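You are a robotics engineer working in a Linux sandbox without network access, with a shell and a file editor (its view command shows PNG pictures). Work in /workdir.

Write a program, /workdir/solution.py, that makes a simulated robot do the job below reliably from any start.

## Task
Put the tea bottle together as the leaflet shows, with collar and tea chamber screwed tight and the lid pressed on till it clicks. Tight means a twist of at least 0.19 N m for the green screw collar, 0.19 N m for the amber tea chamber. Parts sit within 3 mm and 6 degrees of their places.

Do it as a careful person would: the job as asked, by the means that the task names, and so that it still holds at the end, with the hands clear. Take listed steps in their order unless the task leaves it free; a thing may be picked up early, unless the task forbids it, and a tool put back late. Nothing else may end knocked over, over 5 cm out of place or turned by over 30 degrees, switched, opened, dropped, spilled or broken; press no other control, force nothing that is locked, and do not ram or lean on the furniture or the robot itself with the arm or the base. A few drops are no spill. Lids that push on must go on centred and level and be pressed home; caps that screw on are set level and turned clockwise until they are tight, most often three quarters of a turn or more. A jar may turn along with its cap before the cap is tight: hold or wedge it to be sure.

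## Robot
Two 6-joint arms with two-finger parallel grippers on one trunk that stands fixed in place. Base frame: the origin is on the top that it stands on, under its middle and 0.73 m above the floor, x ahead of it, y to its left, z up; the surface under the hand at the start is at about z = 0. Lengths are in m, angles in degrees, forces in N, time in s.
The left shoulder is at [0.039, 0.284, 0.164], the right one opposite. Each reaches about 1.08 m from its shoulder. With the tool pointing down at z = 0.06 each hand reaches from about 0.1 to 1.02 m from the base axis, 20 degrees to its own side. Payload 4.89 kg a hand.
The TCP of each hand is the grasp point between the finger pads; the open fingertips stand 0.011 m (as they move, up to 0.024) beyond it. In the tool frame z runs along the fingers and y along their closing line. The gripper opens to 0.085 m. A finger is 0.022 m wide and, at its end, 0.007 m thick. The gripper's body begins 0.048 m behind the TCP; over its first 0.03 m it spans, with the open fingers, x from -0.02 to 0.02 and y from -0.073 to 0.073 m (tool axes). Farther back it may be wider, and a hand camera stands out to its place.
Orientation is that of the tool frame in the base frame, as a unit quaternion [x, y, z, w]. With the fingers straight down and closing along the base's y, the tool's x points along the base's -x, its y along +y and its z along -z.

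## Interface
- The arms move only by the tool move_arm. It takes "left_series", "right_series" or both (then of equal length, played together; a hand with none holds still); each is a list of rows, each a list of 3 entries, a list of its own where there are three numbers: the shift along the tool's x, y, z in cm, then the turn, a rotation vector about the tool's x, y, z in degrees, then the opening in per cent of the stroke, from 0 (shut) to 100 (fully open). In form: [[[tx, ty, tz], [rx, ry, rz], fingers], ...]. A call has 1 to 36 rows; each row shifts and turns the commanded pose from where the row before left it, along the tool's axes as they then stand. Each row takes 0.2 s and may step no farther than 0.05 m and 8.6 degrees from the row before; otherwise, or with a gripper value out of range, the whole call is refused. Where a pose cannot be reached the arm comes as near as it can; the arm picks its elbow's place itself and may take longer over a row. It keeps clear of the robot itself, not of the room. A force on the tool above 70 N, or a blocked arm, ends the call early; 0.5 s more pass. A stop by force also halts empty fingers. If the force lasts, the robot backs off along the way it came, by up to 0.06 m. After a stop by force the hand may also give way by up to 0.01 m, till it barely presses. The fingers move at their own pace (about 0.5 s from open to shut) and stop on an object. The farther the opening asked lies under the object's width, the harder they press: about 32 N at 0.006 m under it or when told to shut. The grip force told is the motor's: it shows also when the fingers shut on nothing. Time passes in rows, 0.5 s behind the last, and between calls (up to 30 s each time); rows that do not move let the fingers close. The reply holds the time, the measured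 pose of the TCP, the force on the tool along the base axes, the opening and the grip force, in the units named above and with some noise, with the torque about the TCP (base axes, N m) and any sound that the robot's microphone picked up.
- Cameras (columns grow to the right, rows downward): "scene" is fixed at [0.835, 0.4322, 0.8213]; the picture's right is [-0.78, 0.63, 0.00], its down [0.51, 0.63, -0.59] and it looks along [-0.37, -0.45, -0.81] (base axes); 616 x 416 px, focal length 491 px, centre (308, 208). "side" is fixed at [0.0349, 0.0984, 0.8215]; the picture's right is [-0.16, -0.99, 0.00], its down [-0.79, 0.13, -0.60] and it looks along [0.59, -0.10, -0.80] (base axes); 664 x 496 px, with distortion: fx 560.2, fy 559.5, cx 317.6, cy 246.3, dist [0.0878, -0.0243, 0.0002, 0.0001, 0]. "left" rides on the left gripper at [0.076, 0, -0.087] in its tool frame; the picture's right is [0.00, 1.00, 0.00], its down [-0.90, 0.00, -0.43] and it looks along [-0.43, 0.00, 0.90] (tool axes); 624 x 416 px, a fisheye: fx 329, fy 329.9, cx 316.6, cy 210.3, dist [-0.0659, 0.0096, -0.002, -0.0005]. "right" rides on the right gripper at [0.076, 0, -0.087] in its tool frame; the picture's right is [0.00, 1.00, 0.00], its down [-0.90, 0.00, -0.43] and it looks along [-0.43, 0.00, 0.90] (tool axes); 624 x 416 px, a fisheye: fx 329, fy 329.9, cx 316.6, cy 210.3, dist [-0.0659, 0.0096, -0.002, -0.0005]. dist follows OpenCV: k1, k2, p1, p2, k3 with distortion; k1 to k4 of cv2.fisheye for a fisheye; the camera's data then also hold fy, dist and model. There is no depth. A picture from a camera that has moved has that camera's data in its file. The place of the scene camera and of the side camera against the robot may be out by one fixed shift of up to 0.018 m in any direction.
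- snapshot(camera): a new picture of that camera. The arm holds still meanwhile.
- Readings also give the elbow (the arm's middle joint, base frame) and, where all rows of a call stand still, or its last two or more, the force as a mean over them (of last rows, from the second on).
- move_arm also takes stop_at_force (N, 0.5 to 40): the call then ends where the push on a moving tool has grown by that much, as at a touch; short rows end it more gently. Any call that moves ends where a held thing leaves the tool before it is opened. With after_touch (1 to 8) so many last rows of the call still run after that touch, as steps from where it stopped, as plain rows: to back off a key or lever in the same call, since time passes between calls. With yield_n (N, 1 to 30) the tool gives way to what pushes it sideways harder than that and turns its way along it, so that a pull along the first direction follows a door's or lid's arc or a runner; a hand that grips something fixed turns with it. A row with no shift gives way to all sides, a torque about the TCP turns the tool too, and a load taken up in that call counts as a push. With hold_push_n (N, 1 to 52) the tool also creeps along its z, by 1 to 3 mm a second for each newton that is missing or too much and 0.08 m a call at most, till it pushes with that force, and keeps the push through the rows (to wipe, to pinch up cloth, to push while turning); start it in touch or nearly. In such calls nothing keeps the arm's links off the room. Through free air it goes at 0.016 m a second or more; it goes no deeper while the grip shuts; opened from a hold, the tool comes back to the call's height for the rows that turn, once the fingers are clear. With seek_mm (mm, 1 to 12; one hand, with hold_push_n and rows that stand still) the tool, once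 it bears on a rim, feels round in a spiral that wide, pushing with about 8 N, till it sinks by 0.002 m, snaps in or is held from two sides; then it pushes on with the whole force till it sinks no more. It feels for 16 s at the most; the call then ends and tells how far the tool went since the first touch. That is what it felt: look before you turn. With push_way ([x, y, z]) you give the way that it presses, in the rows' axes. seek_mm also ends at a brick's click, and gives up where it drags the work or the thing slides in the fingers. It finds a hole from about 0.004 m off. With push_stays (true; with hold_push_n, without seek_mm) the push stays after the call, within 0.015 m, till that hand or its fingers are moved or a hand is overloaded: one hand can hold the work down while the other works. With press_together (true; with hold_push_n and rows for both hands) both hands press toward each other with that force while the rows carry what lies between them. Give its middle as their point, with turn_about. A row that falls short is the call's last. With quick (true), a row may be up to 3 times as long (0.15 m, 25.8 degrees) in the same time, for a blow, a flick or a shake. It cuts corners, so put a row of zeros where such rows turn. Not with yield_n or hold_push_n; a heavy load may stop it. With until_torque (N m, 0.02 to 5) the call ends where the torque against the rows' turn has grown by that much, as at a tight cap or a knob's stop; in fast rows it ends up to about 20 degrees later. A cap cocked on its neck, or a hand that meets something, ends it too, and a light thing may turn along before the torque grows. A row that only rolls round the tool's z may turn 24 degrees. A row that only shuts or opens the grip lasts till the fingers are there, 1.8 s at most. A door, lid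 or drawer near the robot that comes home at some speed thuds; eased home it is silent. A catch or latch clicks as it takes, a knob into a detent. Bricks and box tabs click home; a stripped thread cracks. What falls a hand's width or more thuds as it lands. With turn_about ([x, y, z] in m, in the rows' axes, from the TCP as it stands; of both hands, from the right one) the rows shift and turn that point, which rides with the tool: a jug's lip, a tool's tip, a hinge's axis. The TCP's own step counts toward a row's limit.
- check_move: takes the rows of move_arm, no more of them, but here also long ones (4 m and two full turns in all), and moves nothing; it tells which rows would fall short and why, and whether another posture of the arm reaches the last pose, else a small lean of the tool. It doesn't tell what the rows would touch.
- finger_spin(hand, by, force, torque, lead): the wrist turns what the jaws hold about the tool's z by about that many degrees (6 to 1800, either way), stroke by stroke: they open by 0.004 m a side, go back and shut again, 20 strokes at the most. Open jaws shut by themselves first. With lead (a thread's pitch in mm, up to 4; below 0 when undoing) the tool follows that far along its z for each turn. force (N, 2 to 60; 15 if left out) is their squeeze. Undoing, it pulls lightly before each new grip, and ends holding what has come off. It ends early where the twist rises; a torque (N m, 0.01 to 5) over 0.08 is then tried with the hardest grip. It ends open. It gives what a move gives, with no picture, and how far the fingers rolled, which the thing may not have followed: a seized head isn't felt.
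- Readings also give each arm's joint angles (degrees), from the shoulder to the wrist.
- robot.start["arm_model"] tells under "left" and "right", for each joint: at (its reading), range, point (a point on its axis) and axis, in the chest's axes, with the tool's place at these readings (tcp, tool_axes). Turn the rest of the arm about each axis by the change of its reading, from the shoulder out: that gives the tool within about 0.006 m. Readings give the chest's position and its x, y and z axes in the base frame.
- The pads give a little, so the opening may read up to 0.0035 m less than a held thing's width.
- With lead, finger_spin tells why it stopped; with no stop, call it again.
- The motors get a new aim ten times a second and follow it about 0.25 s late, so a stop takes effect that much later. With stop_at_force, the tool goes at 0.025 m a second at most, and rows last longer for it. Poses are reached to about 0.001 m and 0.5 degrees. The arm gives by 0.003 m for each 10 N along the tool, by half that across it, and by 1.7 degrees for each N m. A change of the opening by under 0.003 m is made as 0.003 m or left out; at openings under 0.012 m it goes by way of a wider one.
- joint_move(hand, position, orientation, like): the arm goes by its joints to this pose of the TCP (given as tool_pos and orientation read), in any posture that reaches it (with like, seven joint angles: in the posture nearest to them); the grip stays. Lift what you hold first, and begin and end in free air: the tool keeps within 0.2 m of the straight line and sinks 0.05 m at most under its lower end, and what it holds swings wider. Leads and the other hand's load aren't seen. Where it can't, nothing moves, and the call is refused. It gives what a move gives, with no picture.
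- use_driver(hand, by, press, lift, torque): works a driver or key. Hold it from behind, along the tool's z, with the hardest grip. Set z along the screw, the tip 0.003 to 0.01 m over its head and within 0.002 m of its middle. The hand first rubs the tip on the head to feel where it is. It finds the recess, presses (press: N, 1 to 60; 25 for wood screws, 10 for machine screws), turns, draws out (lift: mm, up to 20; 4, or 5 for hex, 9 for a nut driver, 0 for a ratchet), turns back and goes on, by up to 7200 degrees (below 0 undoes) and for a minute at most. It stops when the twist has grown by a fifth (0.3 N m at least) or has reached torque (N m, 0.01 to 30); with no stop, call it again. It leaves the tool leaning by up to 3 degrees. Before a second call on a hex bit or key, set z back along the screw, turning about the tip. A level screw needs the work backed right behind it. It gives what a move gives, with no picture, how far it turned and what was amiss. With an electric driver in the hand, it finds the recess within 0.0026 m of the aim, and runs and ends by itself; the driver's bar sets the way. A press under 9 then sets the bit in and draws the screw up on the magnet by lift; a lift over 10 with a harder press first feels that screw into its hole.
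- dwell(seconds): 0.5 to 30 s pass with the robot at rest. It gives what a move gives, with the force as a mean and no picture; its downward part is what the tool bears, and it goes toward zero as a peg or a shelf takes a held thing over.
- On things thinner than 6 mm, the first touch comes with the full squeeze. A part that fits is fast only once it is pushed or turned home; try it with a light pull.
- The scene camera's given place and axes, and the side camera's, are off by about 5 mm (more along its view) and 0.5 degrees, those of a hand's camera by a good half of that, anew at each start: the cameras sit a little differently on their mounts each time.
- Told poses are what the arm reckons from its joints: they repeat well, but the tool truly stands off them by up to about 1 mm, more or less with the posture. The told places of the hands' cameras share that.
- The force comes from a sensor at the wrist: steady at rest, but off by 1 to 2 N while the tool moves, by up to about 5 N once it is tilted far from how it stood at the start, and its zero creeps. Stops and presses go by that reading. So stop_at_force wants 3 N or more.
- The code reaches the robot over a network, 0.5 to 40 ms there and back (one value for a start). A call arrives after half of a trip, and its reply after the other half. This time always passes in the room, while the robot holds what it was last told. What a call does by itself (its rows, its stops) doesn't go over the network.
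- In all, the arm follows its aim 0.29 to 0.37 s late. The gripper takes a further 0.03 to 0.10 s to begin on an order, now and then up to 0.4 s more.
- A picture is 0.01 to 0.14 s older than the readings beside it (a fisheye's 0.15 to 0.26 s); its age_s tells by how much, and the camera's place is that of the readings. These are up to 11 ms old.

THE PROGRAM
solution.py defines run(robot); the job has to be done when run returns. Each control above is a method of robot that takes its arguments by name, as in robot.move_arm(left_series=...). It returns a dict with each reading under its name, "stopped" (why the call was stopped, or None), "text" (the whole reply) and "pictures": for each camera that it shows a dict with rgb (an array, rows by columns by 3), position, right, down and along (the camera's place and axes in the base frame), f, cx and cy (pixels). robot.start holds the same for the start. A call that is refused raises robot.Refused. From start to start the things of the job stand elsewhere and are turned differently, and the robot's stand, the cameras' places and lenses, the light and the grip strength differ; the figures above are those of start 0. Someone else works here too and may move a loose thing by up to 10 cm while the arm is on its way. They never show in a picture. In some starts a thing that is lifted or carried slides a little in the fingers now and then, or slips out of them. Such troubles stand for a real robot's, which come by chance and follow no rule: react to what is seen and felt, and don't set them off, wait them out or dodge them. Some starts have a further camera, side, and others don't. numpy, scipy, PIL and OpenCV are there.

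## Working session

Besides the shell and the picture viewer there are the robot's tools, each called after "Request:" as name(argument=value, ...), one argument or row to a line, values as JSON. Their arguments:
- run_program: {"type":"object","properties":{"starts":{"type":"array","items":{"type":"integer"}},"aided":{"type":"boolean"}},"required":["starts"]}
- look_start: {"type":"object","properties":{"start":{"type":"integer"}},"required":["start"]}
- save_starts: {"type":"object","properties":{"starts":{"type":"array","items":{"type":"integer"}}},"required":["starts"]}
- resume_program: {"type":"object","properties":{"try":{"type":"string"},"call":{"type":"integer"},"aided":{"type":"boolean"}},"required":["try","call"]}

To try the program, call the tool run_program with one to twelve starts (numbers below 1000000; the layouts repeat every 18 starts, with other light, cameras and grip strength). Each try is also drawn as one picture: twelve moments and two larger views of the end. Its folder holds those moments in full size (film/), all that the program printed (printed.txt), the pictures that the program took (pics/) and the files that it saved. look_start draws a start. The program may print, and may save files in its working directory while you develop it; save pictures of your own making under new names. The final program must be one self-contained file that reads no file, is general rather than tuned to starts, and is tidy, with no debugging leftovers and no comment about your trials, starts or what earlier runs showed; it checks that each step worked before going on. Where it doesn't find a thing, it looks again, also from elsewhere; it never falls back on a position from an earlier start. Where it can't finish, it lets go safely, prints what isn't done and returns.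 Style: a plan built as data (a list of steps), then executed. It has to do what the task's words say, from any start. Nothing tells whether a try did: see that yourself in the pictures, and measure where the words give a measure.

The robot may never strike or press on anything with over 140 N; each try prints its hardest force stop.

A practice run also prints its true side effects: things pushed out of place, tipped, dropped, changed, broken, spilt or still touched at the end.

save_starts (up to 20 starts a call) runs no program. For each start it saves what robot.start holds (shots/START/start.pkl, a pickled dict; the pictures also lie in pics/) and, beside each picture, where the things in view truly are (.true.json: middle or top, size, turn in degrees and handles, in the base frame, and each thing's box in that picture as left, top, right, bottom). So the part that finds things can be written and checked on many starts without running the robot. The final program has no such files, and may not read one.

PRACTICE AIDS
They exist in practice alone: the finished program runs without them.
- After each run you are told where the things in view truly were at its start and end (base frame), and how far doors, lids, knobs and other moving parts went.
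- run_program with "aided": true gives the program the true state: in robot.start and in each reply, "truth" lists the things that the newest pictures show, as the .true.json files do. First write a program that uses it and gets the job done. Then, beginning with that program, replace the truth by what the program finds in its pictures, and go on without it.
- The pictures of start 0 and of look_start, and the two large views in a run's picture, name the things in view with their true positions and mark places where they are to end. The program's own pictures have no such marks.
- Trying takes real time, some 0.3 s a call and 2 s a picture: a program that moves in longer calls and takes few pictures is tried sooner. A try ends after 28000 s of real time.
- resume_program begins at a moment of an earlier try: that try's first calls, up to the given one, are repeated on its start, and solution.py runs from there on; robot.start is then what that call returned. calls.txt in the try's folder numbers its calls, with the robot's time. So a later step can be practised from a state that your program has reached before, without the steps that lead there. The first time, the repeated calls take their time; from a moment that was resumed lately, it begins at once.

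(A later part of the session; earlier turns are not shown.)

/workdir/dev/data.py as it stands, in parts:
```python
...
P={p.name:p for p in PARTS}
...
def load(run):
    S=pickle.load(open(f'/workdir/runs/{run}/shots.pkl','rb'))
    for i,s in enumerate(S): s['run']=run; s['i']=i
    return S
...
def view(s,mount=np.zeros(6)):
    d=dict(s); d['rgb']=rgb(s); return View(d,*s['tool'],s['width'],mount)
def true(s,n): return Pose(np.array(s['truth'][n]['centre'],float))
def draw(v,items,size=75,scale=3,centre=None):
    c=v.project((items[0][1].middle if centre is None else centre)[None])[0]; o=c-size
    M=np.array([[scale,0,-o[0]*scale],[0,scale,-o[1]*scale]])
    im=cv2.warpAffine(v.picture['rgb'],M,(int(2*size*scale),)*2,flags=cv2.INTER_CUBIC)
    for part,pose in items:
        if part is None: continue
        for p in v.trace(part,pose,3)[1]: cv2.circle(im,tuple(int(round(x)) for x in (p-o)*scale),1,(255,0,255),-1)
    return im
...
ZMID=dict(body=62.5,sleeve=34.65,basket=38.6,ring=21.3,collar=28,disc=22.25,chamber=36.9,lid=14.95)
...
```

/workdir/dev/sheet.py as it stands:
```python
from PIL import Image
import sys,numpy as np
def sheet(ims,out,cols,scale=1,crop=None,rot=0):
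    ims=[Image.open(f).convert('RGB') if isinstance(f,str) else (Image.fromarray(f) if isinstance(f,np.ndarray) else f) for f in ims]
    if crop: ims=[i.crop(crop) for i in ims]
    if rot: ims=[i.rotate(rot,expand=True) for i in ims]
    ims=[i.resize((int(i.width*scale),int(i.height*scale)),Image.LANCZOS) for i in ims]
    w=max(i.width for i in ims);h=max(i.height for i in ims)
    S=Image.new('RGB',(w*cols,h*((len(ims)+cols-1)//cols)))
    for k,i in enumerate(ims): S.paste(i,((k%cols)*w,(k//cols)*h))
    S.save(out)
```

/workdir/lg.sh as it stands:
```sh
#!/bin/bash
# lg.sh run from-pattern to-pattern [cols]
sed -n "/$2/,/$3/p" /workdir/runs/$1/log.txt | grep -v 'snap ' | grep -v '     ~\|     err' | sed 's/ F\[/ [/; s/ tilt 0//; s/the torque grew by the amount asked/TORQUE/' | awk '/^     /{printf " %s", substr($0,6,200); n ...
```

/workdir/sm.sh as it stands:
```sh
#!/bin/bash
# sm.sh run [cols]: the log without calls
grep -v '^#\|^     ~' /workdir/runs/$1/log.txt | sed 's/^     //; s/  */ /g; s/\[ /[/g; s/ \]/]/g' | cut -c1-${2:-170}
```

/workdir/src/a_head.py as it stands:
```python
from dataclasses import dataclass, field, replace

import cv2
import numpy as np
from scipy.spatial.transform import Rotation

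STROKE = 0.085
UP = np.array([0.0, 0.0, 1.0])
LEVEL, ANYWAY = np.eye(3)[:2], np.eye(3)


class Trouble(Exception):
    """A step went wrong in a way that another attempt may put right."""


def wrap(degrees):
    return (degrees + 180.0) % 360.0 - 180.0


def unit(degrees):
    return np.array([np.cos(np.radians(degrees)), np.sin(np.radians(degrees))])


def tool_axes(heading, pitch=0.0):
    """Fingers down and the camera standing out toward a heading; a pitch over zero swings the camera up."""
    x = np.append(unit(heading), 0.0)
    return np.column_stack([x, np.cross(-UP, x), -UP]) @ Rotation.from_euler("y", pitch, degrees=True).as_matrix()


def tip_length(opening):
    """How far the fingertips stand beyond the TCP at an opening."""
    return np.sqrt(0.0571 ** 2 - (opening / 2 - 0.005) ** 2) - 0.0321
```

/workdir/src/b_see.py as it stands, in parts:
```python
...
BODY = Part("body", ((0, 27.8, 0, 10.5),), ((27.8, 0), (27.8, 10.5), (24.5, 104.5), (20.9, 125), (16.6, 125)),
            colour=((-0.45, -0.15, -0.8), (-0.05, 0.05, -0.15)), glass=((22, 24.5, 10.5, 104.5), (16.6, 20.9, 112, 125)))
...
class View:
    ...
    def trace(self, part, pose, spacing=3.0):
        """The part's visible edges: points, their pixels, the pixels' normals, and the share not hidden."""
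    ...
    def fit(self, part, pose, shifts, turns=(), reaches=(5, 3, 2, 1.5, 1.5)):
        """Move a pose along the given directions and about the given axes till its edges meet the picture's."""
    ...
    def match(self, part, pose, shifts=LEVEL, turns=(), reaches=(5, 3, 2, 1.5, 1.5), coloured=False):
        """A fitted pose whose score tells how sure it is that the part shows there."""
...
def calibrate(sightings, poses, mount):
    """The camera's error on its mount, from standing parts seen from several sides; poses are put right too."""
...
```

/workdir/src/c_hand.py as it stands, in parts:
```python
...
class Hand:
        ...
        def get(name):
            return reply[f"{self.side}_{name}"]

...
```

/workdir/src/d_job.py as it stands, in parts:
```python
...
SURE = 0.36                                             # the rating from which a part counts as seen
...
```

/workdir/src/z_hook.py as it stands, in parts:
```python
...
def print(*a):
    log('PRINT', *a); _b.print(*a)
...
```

Request:
run_program(
  starts=[0,3],
  aided=true,
)

```text
start 0: the program ran to its end; ended at 645 s after 477 calls; force stops 0; side effects: none; picture: runs/026_start0/film.png
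truly, at the start (base frame, m): tea bottle body middle [0.488, -0.027, 0.063], turned 101.0 degrees; teal grip sleeve middle [0.481, -0.234, 0.034], turned 92.0 degrees; steel strainer basket middle [0.478, -0.158, 0.038], turned 92.0 degrees; orange seal ring middle [0.578, -0.154, 0.021], turned 92.0 degrees; steel sieve disc middle [0.548, 0.235, 0.022], turned 94.0 degrees; green screw collar middle [0.553, 0.159, 0.028], turned 94.0 degrees; amber tea chamber middle [0.453, 0.152, 0.037], turned 94.0 degrees; tea bottle lid middle [0.448, 0.228, 0.015], turned 94.0 degrees; grey tea bottle tray middle [0.529, -0.194, 0.012], turned 92.0 degrees; cream tea bottle tray middle [0.5, 0.194, 0.007], turned 94.0 degrees
truly, at the end (base frame, m): tea bottle body middle [0.496, -0.028, 0.063], turned 86.0 degrees; teal grip sleeve middle [0.496, -0.028, 0.038], turned 40.0 degrees; steel strainer basket middle [0.496, -0.028, 0.107], turned 135.0 degrees; orange seal ring middle [0.495, -0.029, 0.129], turned 127.0 degrees; steel sieve disc middle [0.496, -0.028, 0.156], turned 54.0 degrees; green screw collar middle [0.496, -0.028, 0.134], turned 18.0 degrees; amber tea chamber middle [0.496, -0.028, 0.171], turned 65.0 degrees; tea bottle lid middle [0.496, -0.028, 0.201], turned 72.0 degrees; yellow t-shirt middle [0.317, -0.535, 0.011], its own corners (two of the hem, then the upper outer ends) [[0.207, -0.563, 0.013], [0.208, -0.487, 0.008], [0.287, -0.469, 0.009], [0.288, -0.598, 0.011]], the middle of its top edge [0.205, -0.54, 0.009], 28% lying open; tea bottle leaflet middle [0.202, 0.078, 0.133], turned 92.0 degrees; cream tea bottle tray middle [0.5, 0.194, 0.007], turned 94.0 degrees; grey tea bottle tray middle [0.529, -0.194, 0.012], turned 92.0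 degrees
slide the sleeve onto the body: a part slipped out of the fingers
the bottle is put together

start 3: the program ran to its end; ended at 214 s after 125 calls; force stops 0; side effects: none; picture: runs/026_start3/film.png
truly, at the start (base frame, m): tea bottle body middle [0.186, 0.005, 0.063], turned -65.0 degrees; teal grip sleeve middle [0.264, 0.227, 0.034], turned -100.0 degrees; steel strainer basket middle [0.251, 0.152, 0.038], turned -100.0 degrees; orange seal ring middle [0.153, 0.169, 0.021], turned -100.0 degrees; steel sieve disc middle [0.124, -0.231, 0.022], turned -89.0 degrees; green screw collar middle [0.122, -0.155, 0.028], turned -89.0 degrees; amber tea chamber middle [0.222, -0.153, 0.037], turned -89.0 degrees; tea bottle lid middle [0.224, -0.229, 0.015], turned -89.0 degrees; tea bottle leaflet middle [0.526, 0.037, 0.133], turned -101.0 degrees
truly, at the end (base frame, m): tea bottle body middle [0.186, 0.005, 0.063], turned -65.0 degrees; teal grip sleeve middle [0.264, 0.227, 0.034], turned -100.0 degrees; steel strainer basket middle [0.251, 0.152, 0.038], turned -100.0 degrees; orange seal ring middle [0.153, 0.169, 0.021], turned -100.0 degrees; steel sieve disc middle [0.124, -0.231, 0.022], turned -89.0 degrees; green screw collar middle [0.122, -0.155, 0.028], turned -89.0 degrees; amber tea chamber middle [0.222, -0.153, 0.037], turned -89.0 degrees; tea bottle lid middle [0.224, -0.229, 0.015], turned -89.0 degrees; yellow t-shirt middle [0.383, 0.535, 0.011], its own corners (two of the hem, then the upper outer ends) [[0.493, 0.563, 0.013], [0.492, 0.487, 0.008], [0.413, 0.469, 0.009], [0.413, 0.598, 0.011]], the middle of its top edge [0.495, 0.54, 0.009], 28% lying open; grey tea bottle tray middle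 [0.208, 0.198, 0.012], turned -100.0 degrees; cream tea bottle tray middle [0.173, -0.192, 0.007], turned -89.0 degrees
calibrate the right camera: the right camera's views of the body don't agree
calibrate the right camera: the right camera's views of the body don't agree
calibrate the right camera: the right camera's views of the body don't agree
calibrate the right camera: the right camera's views of the body don't agree
calibrate the right camera: the right camera's views of the body don't agree
not done: calibrate the right camera; slide the sleeve onto the body; hang the basket in the body; lay the ring on the basket; set the collar on the body; screw the collar tight; lay the disc in the collar; set the chamber on the collar; screw the chamber tight; set the lid on the chamber; press the lid home
```

```bash
cd /workdir && ./sm.sh 026_start0 200 | sed -n '17,200p' | grep -v '^> choose\|^-- \(take\|line_up\|lower\|on_bottle\)' | sed 's/ ttilt 0//g; s/tilt 0.0 //g'; ./lg.sh 026_start0 '===== screw collar' '===== put disc' 130
```

```text
===== put sleeve
> spot sleeve [480.3 -233.8 34.6] sc 0.59 ERR [-0.7 0.2 0.6]
> spot sleeve [480.1 -233.7 34.6] sc 0.60 ERR [-0.9 0.3 0.6]
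PRINT slide the sleeve onto the body: a part slipped out of the fingers
-- let_go 
> spot_bottle 0.2 [487.1 -27.4 62.5] sc 0.41 ERR [-0.9 -0.4 -0.5]
> on_bottle sleeve [487.1 -27.4 37.] sc 0.18 ERR [19.1 193.6 3.] | [491.3 -24.6 22.5] tilt 8.5 sc 0.17 ERR [23.3 196.4 -11.5]
===== put sleeve
> spot sleeve [466.9 -220.9 34.6] sc 0.58 ERR [-1.1 0.1 0.6]
> spot sleeve [467. -221. 34.6] sc 0.59 ERR [-1. 0. 0.6]
> measure_held sleeve [538.3 1.8 172.2] tilt 0.2 sc 0.55 ERR [-0.7 -0.2 0.2]
> spot_bottle 0.4 [486.8 -27.4 62.5] sc 0.56 ERR [-1.2 -0.4 -0.5]
> measure_held sleeve [539.5 2. 173.3] tilt 0.6 sc 0.55 ERR [-0.5 0. 0.3]
> spot_bottle 0.3 [487.1 -27.4 62.5] sc 0.58 ERR [-0.9 -0.4 -0.5]
> line_up sleeve [-12.1 22.8 66.1]
> spot_bottle 0.3 [487.2 -27.7 62.5] sc 0.43 ERR [-0.8 0.3 -0.5]
> on_bottle sleeve [487.2 -27.7 37.4] sc 0.50 ERR [-0.8 0.3 -0.6] | [486.1 -28.1 38.5] tilt 1.0 sc 0.46 ERR [-1.9 -0.1 0.5]
===== put basket
> spot basket [477. -157.6 38.6] sc 0.50 ERR [-1. 0.4 0.6]
> spot basket [477.3 -157.7 38.6] sc 0.49 ERR [-0.7 0.3 0.6]
> measure_held basket [539.2 2.6 176.7] tilt 0.2 sc 0.47 ERR [-0.8 0.6 0.7]
> spot_bottle 0.5 [487.1 -27.2 62.5] sc 0.49 ERR [-0.9 0.8 -0.5]
> measure_held basket [538.8 1.4 176.9] tilt 0.6 sc 0.47 ERR [-0.2 0.4 0.9] ttilt 1
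> spot_bottle 0.3 [487.1 -27.4 62.5] sc 0.47 ERR [-0.9 0.6 -0.5]
> line_up basket [-0.4 0.2 78.5]
> spot_bottle 1.2 [487.4 -26.3 62.5] sc 0.52 ERR [-0.6 0.7 -0.5]
> on_bottle basket [487.4 -26.3 106.7] sc 0.55 ERR [-0.6 -0.3 -0.3] | [487.3 -26. 107.] tilt 0.7 sc 0.57 ERR [-0.7 0. -0.]
===== put ring
> spot ring [577. -153.6 21.3] sc 0.70 ERR [-1. 0.4 0.3]
> spot ring [577.3 -153.5 21.3] sc 0.70 ERR [-0.7 0.5 0.3]
-- coax_ring 
> measure_held ring [539.1 3. 165.8] tilt 0.3 sc 0.72 ERR [-0.9 0. 0.8] ttilt 1
> spot_bottle 0.3 [487.1 -26.4 62.5] sc 0.54 ERR [-0.9 0.6 -0.5]
> measure_held ring [539.9 2.9 165.] tilt 0.4 sc 0.73 ERR [-0.1 -0.1 0.] ttilt 1
> spot_bottle 0.4 [487.1 -26.8 62.5] sc 0.47 ERR [-0.9 0.2 -0.5]
> line_up ring [0.2 -0. 17.4]
> spot_bottle 0.7 [487.7 -26.4 62.5] sc 0.50 ERR [-0.3 0.6 -0.5]
> on_bottle ring [487.7 -26.4 127.8] sc 0.44 ERR [0.7 0.6 -10.2] ttilt 1 | [485.8 -28. 131.1] tilt 2.3 sc 0.45 ERR [-1.2 -1. -6.9] ttilt 1
===== put collar
> spot collar [553.4 158.8 28.] sc 0.51 ERR [0.4 -0.2 0.]
> spot collar [553.2 159. 28.] sc 0.51 ERR [0.2 0. 0.]
> measure_held collar [538.5 -59.5 179.9] tilt 0.4 sc 0.45 ERR [1.5 -0.5 0.9]
> spot_bottle 1.0 [488.3 -27.1 62.5] sc 0.44 ERR [0.3 -0.1 -0.5]
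> measure_held collar [538.5 -60.7 178.7] tilt 0.5 sc 0.45 ERR [0.5 -0.7 0.7]
> spot_bottle 1.1 [487.7 -26.3 62.5] sc 0.48 ERR [-0.3 0.7 -0.5]
> measure_held collar [536.7 -59.7 179.5] tilt 0.4 sc 0.45 ERR [0.7 -0.7 0.5]
> spot_bottle 0.4 [487.3 -26.5 62.5] sc 0.49 ERR [-0.7 0.5 -0.5]
> line_up collar [-0.1 0.2 32.]
> spot_bottle 0.6 [486.8 -26.2 62.5] sc 0.51 ERR [0.8 -0.2 -0.5]
> on_bottle collar [486.8 -26.2 142.4] sc 0.55 ERR [0.8 -0.2 0.4] | [486.9 -26.1 142.3] tilt 0.7 sc 0.56 ERR [0.9 -0.1 0.3]
===== screw collar
> regrip collar 0.12235433326983718 want 121.0
> regrip collar 0.11917470250264227 want 117.6
> regrip collar 0.1172801033679927 want 113.0
> spot_bottle 3.6 [492.8 -29.1 62.5] sc 0.47 ERR [1.8 -1.1 -0.5]
> on_bottle collar [492.8 -29.1 134.4] sc 0.52 ERR [1.8 -1.1 -1.6] | [491.4 -28.4 137.] tilt 0.7 sc 0.55 ERR [0.4 -0.4 1.]
===== screw collar
> regrip collar 0.11673794584951165 want 121.0
> regrip collar 0.11350041160173947 want 113.0
> spot_bottle 0.7 [492.7 -28.3 62.5] sc 0.52 ERR [0.7 -0.3 -0.5]
> on_bottle collar [492.7 -28.3 134.5] sc 0.56 ERR [0.7 -0.3 0.5] | [492.6 -28.2 134.5] tilt 0.5 sc 0.56 ERR [0.6 -0.2 0.5]
===== put disc
> spot disc [547.7 234.8 21.9] sc 0.48 ERR [-0.3 -0.2 -0.1]
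> spot disc [547.7 234.8 21.9] sc 0.47 ERR [-0.3 -0.2 -0.1]
> measure_held disc [542.9 -61.5 190.5] tilt 0.5 sc 0.41 ERR [-0.1 -0.5 2.5]
> spot_bottle 0.9 [491.8 -28.1 62.5] sc 0.46 ERR [-0.2 -0.1 -0.5]
> measure_held disc [542.4 -60.9 189.5] tilt 0.3 sc 0.42 ERR [0.4 0.1 2.5]
> spot_bottle 0.8 [492.1 -28.9 62.5] sc 0.46 ERR [0.1 -0.9 -0.5]
> line_up disc [-0.3 0.1 41.7]
> spot_bottle 0.6 [492.1 -28.3 62.5] sc 0.51 ERR [0.1 -0.3 -0.5]
> on_bottle disc [492.1 -28.3 155.7] sc 0.34 ERR [0.1 -0.3 -0.3] | [483.9 -22.6 168.5] tilt 1.6 sc 0.37 ERR [-8.1 5.4 12.5]
===== put chamber
> spot chamber [453.7 151.6 36.9] sc 0.48 ERR [0.7 -0.4 -0.1]
> spot chamber [454. 152. 36.9] sc 0.48 ERR [1. -0. -0.1]
> measure_held chamber [541.6 -61. 222.] tilt 0.5 sc 0.49 ERR [0.6 -0. 2.]
> spot_bottle 0.4 [491.7 -28.3 62.5] sc 0.52 ERR [-0.3 -0.3 -0.5]
> measure_held chamber [541.4 -61.2 220.9] tilt 0.1 sc 0.49 ERR [0.4 -0.2 1.9]
> spot_bottle 0.5 [491.8 -28.8 62.5] sc 0.53 ERR [-0.2 -0.8 -0.5]
> line_up chamber [0.7 -0.6 50.9]
> spot_bottle 0.8 [492.4 -28.4 62.5] sc 0.50 ERR [0.4 -0.4 -0.5]
> on_bottle chamber [492.4 -28.4 179.6] sc 0.51 ERR [0.4 -0.4 0.6] | [491.9 -28.1 179.9] tilt 0.7 sc 0.53 ERR [-0.1 -0.1 0.9]
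===== screw chamber
> regrip chamber 0.1503368014744207 want 149.0
> regrip chamber 0.14696732702149198 want 145.6
> regrip chamber 0.14333851737776077 want 142.1
> regrip chamber 0.14219559643474533 want 141.0
> spot_bottle 2.9 [497.1 -28.5 62.5] sc 0.51 ERR [1.1 -0.5 -0.5]
> on_bottle chamber [497.1 -28.5 171.5] sc 0.53 ERR [1.1 -0.5 0.5] | [496.7 -28.3 171.9] tilt 0.5 sc 0.55 ERR [0.7 -0.3 0.9]
===== put lid
> spot lid [448.6 227.3 15.] sc 0.58 ERR [0.6 -0.7 -0.]
> spot lid [448.6 227.3 15.] sc 0.58 ERR [0.6 -0.7 -0.]
> measure_held lid [546.6 -60.9 231.4] tilt 1.0 sc 0.55 ERR [0.6 0.1 1.4] ttilt 1
> spot_bottle 0.4 [496.7 -28.5 62.5] sc 0.49 ERR [0.7 -0.5 -0.5]
> measure_held lid [546.5 -61.1 228.7] tilt 0.5 sc 0.55 ERR [0.5 -0.1 1.7] ttilt 1
> spot_bottle 0.3 [496.6 -28.7 62.5] sc 0.47 ERR [0.6 -0.7 -0.5]
> line_up lid [1.5 -0.9 22.8]
> spot_bottle 0.3 [496.9 -28.6 62.5] sc 0.54 ERR [0.9 -0.6 -0.5]
> on_bottle lid [496.9 -28.6 202.8] sc 0.58 ERR [0.9 -0.6 0.8] | [496.4 -28.3 203.6] tilt 0.4 sc 0.60 ERR [0.4 -0.3 1.6]
===== press lid
> spot_bottle 0.3 [497.2 -28.8 62.5] sc 0.53 ERR [1.2 -0.8 -0.5]
> on_bottle lid [497.2 -28.8 201.4] sc 0.58 ERR [1.2 -0.8 0.4] | [496.7 -28.5 202.1] tilt 0.1 sc 0.59 ERR [0.7 -0.5 1.1]
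PRINT the bottle is put together
cpu 17

===== screw collar
#244 t315 L n1 | 486.5 -25.6 208.1 h146 l0.2 [-0.3,0.4,-0.3] T0.00 c64.0 w64.5 g0.0 
#245 t317 L n8 | 486.5 -25.6 207.9 h301 l0.5 [-0.1,0.2,0.3] T-0.01 c64.0 w64.5 g0.1 
#246 t318 L n4 | 486.3 -26.7 164.0 h301 l0.1 [0.0,0.1,0.6] T0.02 c64.0 w64.5 g0.1 
#249 t321 L n3 | 486.5 -26.4 164.2 h301 l0.1 [0.0,0.7,0.2] T0.00 c64.0 w64.5 g0.1 
#250 t322 L n3 | 486.2 -25.8 164.1 h301 l0.1 [0.1,-0.1,0.4] T0.01 c64.0 w64.5 g0.0 
#251 t323 L n3 saf=6.0| 486.2 -25.9 152.3 h301 l0.1 [-0.1,0.4,0.2] T0.02 c64.0 w64.5 g0.0 
#252 t325 L n3 | 486.1 -25.8 152.6 h301 l0.1 [-0.5,0.2,0.6] T0.02 c43.0 w51.2 g31.7  > regrip collar 0.12235433326983718 want 121.
#253 t336 L n26 push=14.0 ut=0.1| 487.9 -26.5 148.7 h352 l0.5 [2.5,0.0,13.5] T0.09 c43.0 w50.8 g30.1 
#254 t338 L n3 | 488.0 -26.6 148.7 h352 l0.4 [0.1,-0.1,-0.1] T0.03 c64.0 w64.0 g0.1 
#255 t339 L n1 | 485.8 -26.1 153.6 h352 l0.4 [-0.2,0.0,-0.2] T0.01 c64.0 w64.0 g0.1 
#256 t340 L n1 | 488.1 -26.4 160.7 h352 l0.5 [-0.5,0.1,-0.1] T-0.02 c64.0 w64.0 g0.0 
#257 t344 L n16 | 488.2 -26.3 161.1 h301 l0.3 [-0.5,0.0,-0.3] T0.01 c64.0 w64.0 g0.1 
#258 t345 L n1 | 488.2 -26.4 161.0 h301 l0.2 [-0.2,-0.4,-0.2] T0.01 c64.0 w64.0 g0.0 
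#261 t347 L n3 | 487.4 -27.1 160.9 h301 l0.2 [-0.1,0.6,0.3] T0.01 c64.0 w64.0 g0.1 
#262 t348 L n3 | 488.2 -26.6 160.8 h301 l0.3 [-0.2,0.0,0.2] T0.01 c64.0 w64.0 g0.0 
#263 t350 L n3 saf=6.0| 488.0 -26.6 149.2 h301 l0.2 [0.1,0.1,0.2] T0.02 c64.0 w64.0 g0.1 
#264 t351 L n3 | 487.9 -26.5 149.5 h301 l0.2 [-0.5,0.0,1.4] T0.02 c43.0 w52.0 g26.6  > regrip collar 0.11917470250264227 want 117.
#265 t356 L n26 push=14.0 ut=0.1| 489.1 -27.3 147.7 h161 l0.3 [0.9,-1.2,0.9] T0.02 c43.0 w52.0 g26.0 r13: TORQUE
#266 t357 L n3 | 488.3 -26.3 147.6 h162 l0.1 [0.2,0.2,0.0] T0.01 c64.0 w64.0 g0.0 
#267 t358 L n1 | 488.6 -26.5 159.9 h162 l0.1 [0.2,0.0,0.0] T-0.02 c64.0 w64.0 g0.1 
#268 t359 L n1 | 489.1 -27.3 177.1 h162 l0.1 [-0.1,0.2,-0.5] T-0.02 c64.0 w64.0 g0.0 
#269 t360 L n3 | 489.1 -27.3 177.0 h206 l0.2 [0.1,0.1,-0.4] T0.00 c64.0 w64.0 g0.1 
#270 t361 L n1 | 489.1 -27.3 177.1 h206 l0.2 [0.0,0.1,-0.1] T0.00 c64.0 w64.0 g0.0 
#273 t364 L n3 | 489.8 -27.7 177.3 h206 l0.2 [-0.2,0.3,0.1] T0.01 c64.0 w64.0 g0.1 
#274 t365 L n3 saf=6.0| 489.7 -27.7 165.6 h206 l0.2 [-0.1,0.3,0.6] T0.04 c64.0 w64.0 g0.0 
#275 t366 L n3 | 489.7 -27.6 166.0 h206 l0.2 [-0.6,1.3,1.7] T0.01 c30.0 w43.5 g32.9  > regrip collar 0.1172801033679927 want 113.0
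#276 t369 L n10 push=36.0| 490.2 -27.9 165.9 h206 l0.3 [-5.9,4.8,35.5] T0.02 c30.0 w43.5 g31.3 
#277 t377 L n35 push=36.0 ut=0.36| 491.0 -28.4 165.0 h136 l0.4 [-4.3,3.7,34.7] T0.06 c30.0 w43.5 g32.4 
#278 t379 L n3 | 490.9 -28.3 165.1 h136 l0.3 [-0.1,0.0,0.1] T-0.01 c64.0 w64.5 g0.1 
#279 t380 L n1 | 490.2 -27.6 168.8 h136 l0.3 [0.3,-0.2,-0.4] T0.00 c64.0 w64.5 g0.1 
-- on_bottle collar
#280 t381 L n1 | 490.3 -27.7 200.3 h136 l0.4 [0.4,0.5,-0.2] T0.01 c85.0 w85.3 g0.1 
#281 t383 L n4 | 464.6 -10.5 199.6 h146 l0.5 [0.0,-0.2,-0.4] T0.01 c85.0 w85.3 g0.1 
#282 t383 L n1 | 464.5 -10.6 199.6 h146 l0.3 [0.4,0.0,0.4] T0.01 c85.0 w85.3 g0.0  > spot_bottle  3.6 [492.8 -29.1  62.5].0 sc 0.4
===== screw collar
#285 t386 L n1 | 492.5 -29.7 200.0 h146 l0.3 [-0.7,0.4,0.4] T0.02 c64.0 w64.5 g0.1 
#286 t388 L n8 | 492.6 -29.8 199.8 h302 l0.2 [-0.3,0.5,0.2] T0.02 c64.0 w64.5 g0.0 
#287 t389 L n1 | 492.9 -28.8 164.8 h301 l0.2 [-0.1,0.1,0.2] T0.01 c64.0 w64.5 g0.1 
#290 t391 L n3 | 491.2 -28.4 164.5 h301 l0.2 [-0.2,-0.1,0.0] T0.02 c64.0 w64.5 g0.1 
#291 t392 L n3 | 491.5 -28.4 164.4 h301 l0.2 [-0.4,0.0,0.5] T0.01 c64.0 w64.5 g0.1 
#292 t394 L n3 | 490.1 -28.6 164.2 h301 l0.2 [0.4,0.0,0.2] T0.01 c64.0 w64.5 g0.0 
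#293 t395 L n3 | 490.6 -27.5 164.3 h301 l0.2 [0.2,0.3,-0.1] T0.01 c64.0 w64.5 g0.1 
#294 t396 L n3 saf=6.0| 490.4 -27.4 152.7 h301 l0.2 [0.0,0.2,0.3] T0.02 c64.0 w64.5 g0.0 
#295 t398 L n3 | 490.2 -27.4 153.0 h301 l0.3 [-0.6,0.3,0.3] T0.01 c43.0 w52.0 g31.2  > regrip collar 0.11673794584951165 want 121.
#296 t405 L n26 push=14.0 ut=0.1| 491.1 -28.0 150.2 h55 l0.3 [1.4,1.1,1.1] T-0.03 c43.0 w52.0 g31.6 r23: TORQUE
#297 t407 L n3 | 490.8 -27.9 150.0 h56 l0.3 [0.4,0.0,0.2] T0.01 c64.0 w63.5 g0.0 
#298 t408 L n1 | 490.7 -27.6 162.0 h56 l0.3 [-0.3,0.1,-0.1] T-0.01 c64.0 w63.5 g0.1 
#299 t409 L n1 | 491.3 -28.4 177.0 h56 l0.3 [-0.1,0.3,-0.3] T0.00 c64.0 w63.5 g0.1 
#300 t411 L n8 | 491.3 -28.3 177.2 h206 l0.4 [0.0,0.2,0.1] T0.01 c64.0 w63.5 g0.2 
#301 t412 L n1 | 491.3 -28.3 177.1 h207 l0.0 [-0.1,-0.2,0.1] T0.01 c64.0 w63.5 g0.1 
#304 t414 L n3 | 492.1 -27.4 177.0 h207 l0.1 [-0.2,-0.2,0.3] T0.01 c64.0 w63.5 g0.2 
#305 t416 L n3 saf=6.0| 492.0 -27.6 165.6 h207 l0.1 [-0.2,0.1,0.4] T0.03 c64.0 w63.5 g0.1 
#306 t417 L n3 | 491.9 -27.6 165.7 h207 l0.1 [-0.2,0.4,1.1] T0.02 c30.0 w43.5 g31.2  > regrip collar 0.11350041160173947 want 113.
#307 t420 L n10 push=36.0| 492.4 -27.7 162.2 h207 l0.3 [-3.5,4.9,37.2] T0.03 c30.0 w43.5 g31.8 
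#308 t421 L n35 push=36.0 ut=0.36| 492.5 -27.7 162.2 h204 l0.3 [-0.5,0.1,2.2] T-0.02 c30.0 w43.5 g31.6 r3: TORQUE
#309 t422 L n3 | 492.4 -27.6 161.9 h204 l0.3 [0.0,0.1,0.6] T0.02 c64.0 w64.5 g0.0 
#310 t423 L n1 | 492.1 -27.6 181.8 h204 l0.3 [0.3,-0.4,-0.2] T-0.01 c64.0 w64.5 g0.0 
-- on_bottle collar
#311 t424 L n1 | 492.2 -27.5 200.0 h204 l0.3 [-0.1,-0.3,-0.5] T-0.01 c85.0 w85.3 g0.1 
#312 t427 L n10 | 468.0 -11.2 200.1 h147 l0.0 [0.7,-0.5,0.0] T0.00 c85.0 w85.3 g0.0 
#313 t428 L n1 | 466.6 -11.5 200.1 h146 l0.0 [0.2,-0.2,-0.4] T0.01 c85.0 w85.3 g0.1  > spot_bottle  0.7 [492.7 -28.3  62.5].0 sc 0
===== put disc
```

```bash
cd /workdir/dev && cat > t1.py <<'EOF'
from data import *
S=load('026_start3')
idx=[s['i'] for s in S if s['tag']=='calibrate right']; print(idx)
ims=[]
for a in (idx[1],):
    views=[view(s) for s in S[a:a+4]]
    print([ (np.round(v.tool_pos*1000)) for v in views])
    poses={p:true(S[a],n) for n,p in P.items()}
    for p in poses: poses[p].middle[2]=ZMID[p.name]/1000; poses[p].middle[:2]+=[-0.001,0.001]
    sight=[(v,p) for v in views for p,q in poses.items() if v.trace(p,q)[3]>0.8 and v.match(p,q).score>(0.2 if p is BODY else SURE)]
    print([round(v.match(BODY,poses[BODY]).score,2) for v in views],[sum(1 for w,p in sight if w is v) for v in views],[v.trace(BODY,poses[BODY])[3] for v in views])
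    m=calibrate(sight,poses,calibrate(sight,poses,np.zeros(6)))
    print(m*1000,[ (v.fit(BODY,poses[BODY],LEVEL).xy-poses[BODY].xy)*1000 for v in views],[round(v.match(BODY,poses[BODY]).score,2) for v in views], (poses[BODY].xy-true(S[a],'body').xy)*1000)
EOF
python3 t1.py; cd ..; ./sm.sh 026_start3 | sed -n 11,24p
```

```text
[9, 10, 11, 12, 13, 14, 15, 16, 17, 18, 19, 20, 21, 22, 23, 24, 25, 26, 27, 28, 29, 30, 31, 32, 33]
[array([185.,   8., 170.]), array([218.,  59., 190.]), array([185.,   8., 169.]), array([197., -18., 281.])]
[np.float64(0.24), np.float64(0.37), np.float64(0.24), np.float64(0.44)] [1, 4, 8, 5] [np.float64(1.0), np.float64(1.0), np.float64(1.0), np.float64(1.0)]
[-4.12 -1.26 -1.04 -1.56  6.22 -0.86] [array([-0.  ,  0.05]), array([-0.12, -0.09]), array([-0.01, -0.05]), array([0.07, 0.02])] [np.float64(0.37), np.float64(0.42), np.float64(0.41), np.float64(0.44)] [-0.23  0.75]
===== calibrate left
> spot_bottle 0.9 [183.2 5.4 62.5] tilt 0.0 sc 0.35 ERR [-2.8 0.4 -0.5] ttilt 0
> calibrate left [1. 2.9 -1.2 1.8 0.4 1.9] body [185.3 4.8 62.5] tilt 0.0 sc 0.00 ERR [-0.7 -0.2 -0.5] ttilt 0
===== calibrate right
> spot_bottle 3.6 [184.5 8.3 62.5] tilt 0.0 sc 0.39 ERR [-1.5 3.3 -0.5] ttilt 0
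PRINT calibrate the right camera: the right camera's views of the body don't agree
-- let_go 
===== calibrate right
> spot_bottle 0.1 [184.4 8.4 62.5] tilt 0.0 sc 0.38 ERR [-1.6 3.4 -0.5] ttilt 0
PRINT calibrate the right camera: the right camera's views of the body don't agree
-- let_go 
===== calibrate right
> spot_bottle 0.0 [184.4 8.4 62.5] tilt 0.0 sc 0.38 ERR [-1.6 3.4 -0.5] ttilt 0
PRINT calibrate the right camera: the right camera's views of the body don't agree
```

```bash
cd /workdir && sed -n '/-- coax_ring/,/===== put collar/p' runs/026_start0/log.txt | grep -v 'snap \|     > ' | cut -c1-120 | tail -22; sed -n '/===== put collar/,/===== screw collar/p' runs/026_start0/log.txt | grep -v 'snap \|     > ' | cut -c1-120 | tail -14;  grep '~ ring' runs/026_start0/log.txt | tail -6
cd dev; cat > t1.py <<'EOF'
from data import *
S=load('026_start0'); m=np.array([-0.1,-2.3,-3.1,0,6.6,-4.7])/1000
ims=[]
for tag,n in (('on_bottle basket','basket'),('line_up ring','ring'),('on_bottle ring','ring'),('line_up collar','ring')):
    k=[s for s in S if s['tag']==tag][-1]; v=view(k,m if k['cam']=='right' else np.zeros(6)); p=true(k,n)
    ims.append(draw(v,[(None,p)],65,3,centre=np.array([*true(k,'body').xy,0.13])))
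sheet(ims,'../v/a.png',4)
EOF
python3 t1.py
```

```text
#184 t247 R n1 | 539.6 3.1 181.5 h209 l0.3 F[-0.3,0.0,0.0] T-0.01 c40.5 w40.5 g0.6 
#187 t249 R n1 | 540.2 2.8 180.5 h209 l0.8 F[0.1,-0.1,0.1] T-0.02 c40.5 w40.5 g0.3 
#190 t252 R n4 | 487.1 -26.9 180.1 h209 l0.7 F[-0.1,-0.1,-0.4] T-0.02 c40.5 w40.5 g0.5 
     ~ ring [0.487,-0.027,0.164] tilt 1 yaw 106.0
#191 t253 R n1 | 487.8 -26.1 167.1 h209 l0.7 F[-0.2,-0.3,0.4] T-0.02 c40.5 w40.5 g0.7 
     ~ ring [0.488,-0.026,0.151] tilt 1 yaw 106.0
#192 t254 R n3 | 487.1 -27.1 167.0 h209 l0.7 F[-0.4,-0.1,0.0] T0.00 c40.5 w40.5 g0.4 
#193 t256 R n3 | 487.2 -25.8 166.7 h209 l0.7 F[0.0,-0.4,0.0] T0.00 c40.5 w40.5 g0.7 
#194 t257 R n3 | 487.2 -27.2 166.4 h209 l0.7 F[-0.2,-0.1,-0.3] T-0.01 c40.5 w40.5 g1.0 
#195 t258 R n3 | 487.5 -26.0 167.1 h209 l0.7 F[0.5,-0.6,0.6] T-0.02 c40.5 w40.5 g0.6 
#196 t259 R n3 | 487.5 -26.3 167.0 h209 l0.7 F[-0.1,-0.4,-0.4] T-0.01 c40.5 w40.5 g0.0 
#197 t261 R n3 | 487.0 -27.2 166.3 h209 l0.7 F[-0.4,-0.7,-0.2] T-0.02 c40.5 w40.5 g1.1 
-- lower ring
#198 t262 R n4 saf=3.0| 487.3 -26.8 151.6 h209 l0.7 F[0.2,0.0,0.1] T-0.01 c40.5 w40.0 g0.4 
     ~ ring [0.487,-0.027,0.138] tilt 1 yaw 105.0
#199 t264 R n3 | 487.3 -26.8 151.5 h209 l0.7 F[-0.2,-0.1,0.3] T-0.01 c48.0 w48.0 g0.0 
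#200 t264 R n1 | 487.0 -26.9 166.6 h209 l0.7 F[0.0,0.2,-0.1] T-0.04 c48.0 w48.0 g0.1 
-- on_bottle ring
#201 t266 R n1 | 486.7 -27.0 188.1 h209 l0.7 F[-0.1,-0.1,-0.5] T-0.04 c85.0 w85.3 g0.0 
#202 t267 R n1 | 461.4 -41.0 188.0 h210 l0.2 F[0.5,0.2,0.0] T-0.01 c85.0 w85.3 g0.1 
#203 t268 R n1 | 460.6 -41.8 183.7 h209 l0.3 F[0.2,0.0,-0.1] T-0.01 c85.0 w85.3 g0.0 
===== put collar
-- lower collar
#236 t306 L n6 saf=4.0| 486.9 -26.3 153.1 h146 l0.2 F[-0.7,0.0,1.4] T0.02 c43.0 w50.5 g29.3 r6: TOUCH
     ~ body [0.486,-0.026,0.063] tilt 0 yaw 102.0
     ~ sleeve [0.486,-0.025,0.038] tilt 0 yaw 57.0
     ~ basket [0.485,-0.026,0.107] tilt 0 yaw 103.0
     ~ ring [0.485,-0.026,0.137] tilt 0 yaw 103.0
     ~ collar [0.486,-0.026,0.142] tilt 0 yaw 72.0
#237 t308 L n3 | 486.9 -26.3 153.1 h146 l0.2 F[-0.2,0.5,0.6] T0.03 c64.0 w64.8 g0.2 
#238 t308 L n1 | 487.3 -26.3 168.1 h146 l0.2 F[-0.1,-0.1,-0.3] T-0.02 c64.0 w64.8 g0.0 
-- on_bottle collar
#239 t310 L n1 | 487.0 -26.1 208.2 h146 l0.5 F[0.2,0.0,-0.1] T-0.01 c85.0 w85.3 g0.0 
#240 t311 L n1 | 462.9 -10.2 208.0 h146 l0.4 F[0.6,-0.2,-0.3] T0.01 c85.0 w85.3 g0.1 
#241 t312 L n1 | 462.7 -10.0 207.9 h146 l0.2 F[0.1,-0.1,0.0] T0.01 c85.0 w85.3 g0.1 
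===== screw collar
     ~ ring [0.488,-0.026,0.134] tilt 0 yaw -35.0
     ~ ring [0.49,-0.027,0.132] tilt 0 yaw -97.0
     ~ ring [0.492,-0.029,0.132] tilt 0 yaw -155.0
     ~ ring [0.491,-0.029,0.129] tilt 0 yaw 136.0
     ~ ring [0.493,-0.029,0.129] tilt 0 yaw 130.0
     ~ ring [0.496,-0.029,0.129] tilt 0 yaw 127.0
```

View /workdir/v/a.png

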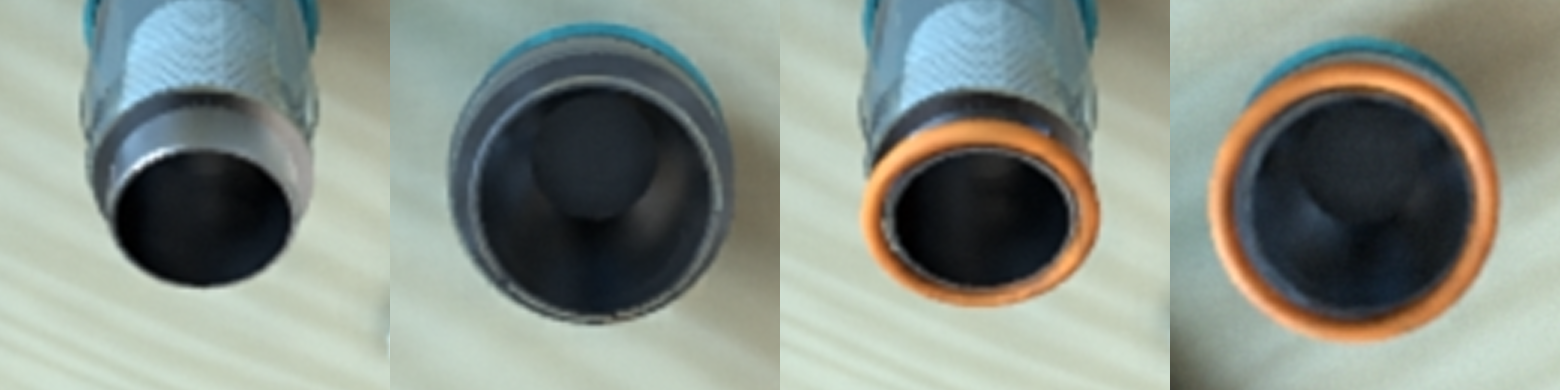

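```bash
cd /workdir/dev && cat > t1.py <<'EOF'
from data import *
for run in ('024_start0','025_start0','026_start0'):
    last=None
    for s in load(run):
        t=s['truth'].get('leaflet')
        k=t and (t['centre'],t['yaw'],t['size'])
        if k!=last: print(run,s['i'],s['n'],s['tag'],k)
        last=k
EOF
python3 t1.py; grep -n 'leaflet' ../runs/026_start0/log.txt | head; head -3 ../runs/026_start0/calls.txt | cut -c1-200;  sed -n 200p ../runs/026_start0/calls.txt | cut -c1-200
```

```text
024_start0 0 7 survey  ([0.201, 0.077, 0.133], 92.0, [0.42, 0.193, 0.265])
024_start0 2 15 survey  ([0.202, 0.078, 0.133], 92.0, [0.42, 0.193, 0.265])
024_start0 24 113 search body ([0.203, 0.078, 0.133], 92.0, [0.42, 0.193, 0.265])
024_start0 50 221 search body ([0.203, 0.078, 0.133], 91.0, [0.42, 0.193, 0.265])
025_start0 0 7 survey  ([0.201, 0.077, 0.133], 92.0, [0.42, 0.193, 0.265])
025_start0 2 15 survey  ([0.202, 0.078, 0.133], 92.0, [0.42, 0.193, 0.265])
025_start0 9 42 calibrate right ([0.203, 0.078, 0.133], 92.0, [0.42, 0.193, 0.265])
026_start0 0 7 survey  ([0.201, 0.077, 0.133], 92.0, [0.42, 0.193, 0.265])
026_start0 2 15 survey  ([0.202, 0.078, 0.133], 92.0, [0.42, 0.193, 0.265])
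1 0.9 s move_arm
2 1.8 s move_arm
3 2.7 s move_arm
200 264.5 s move_arm
```

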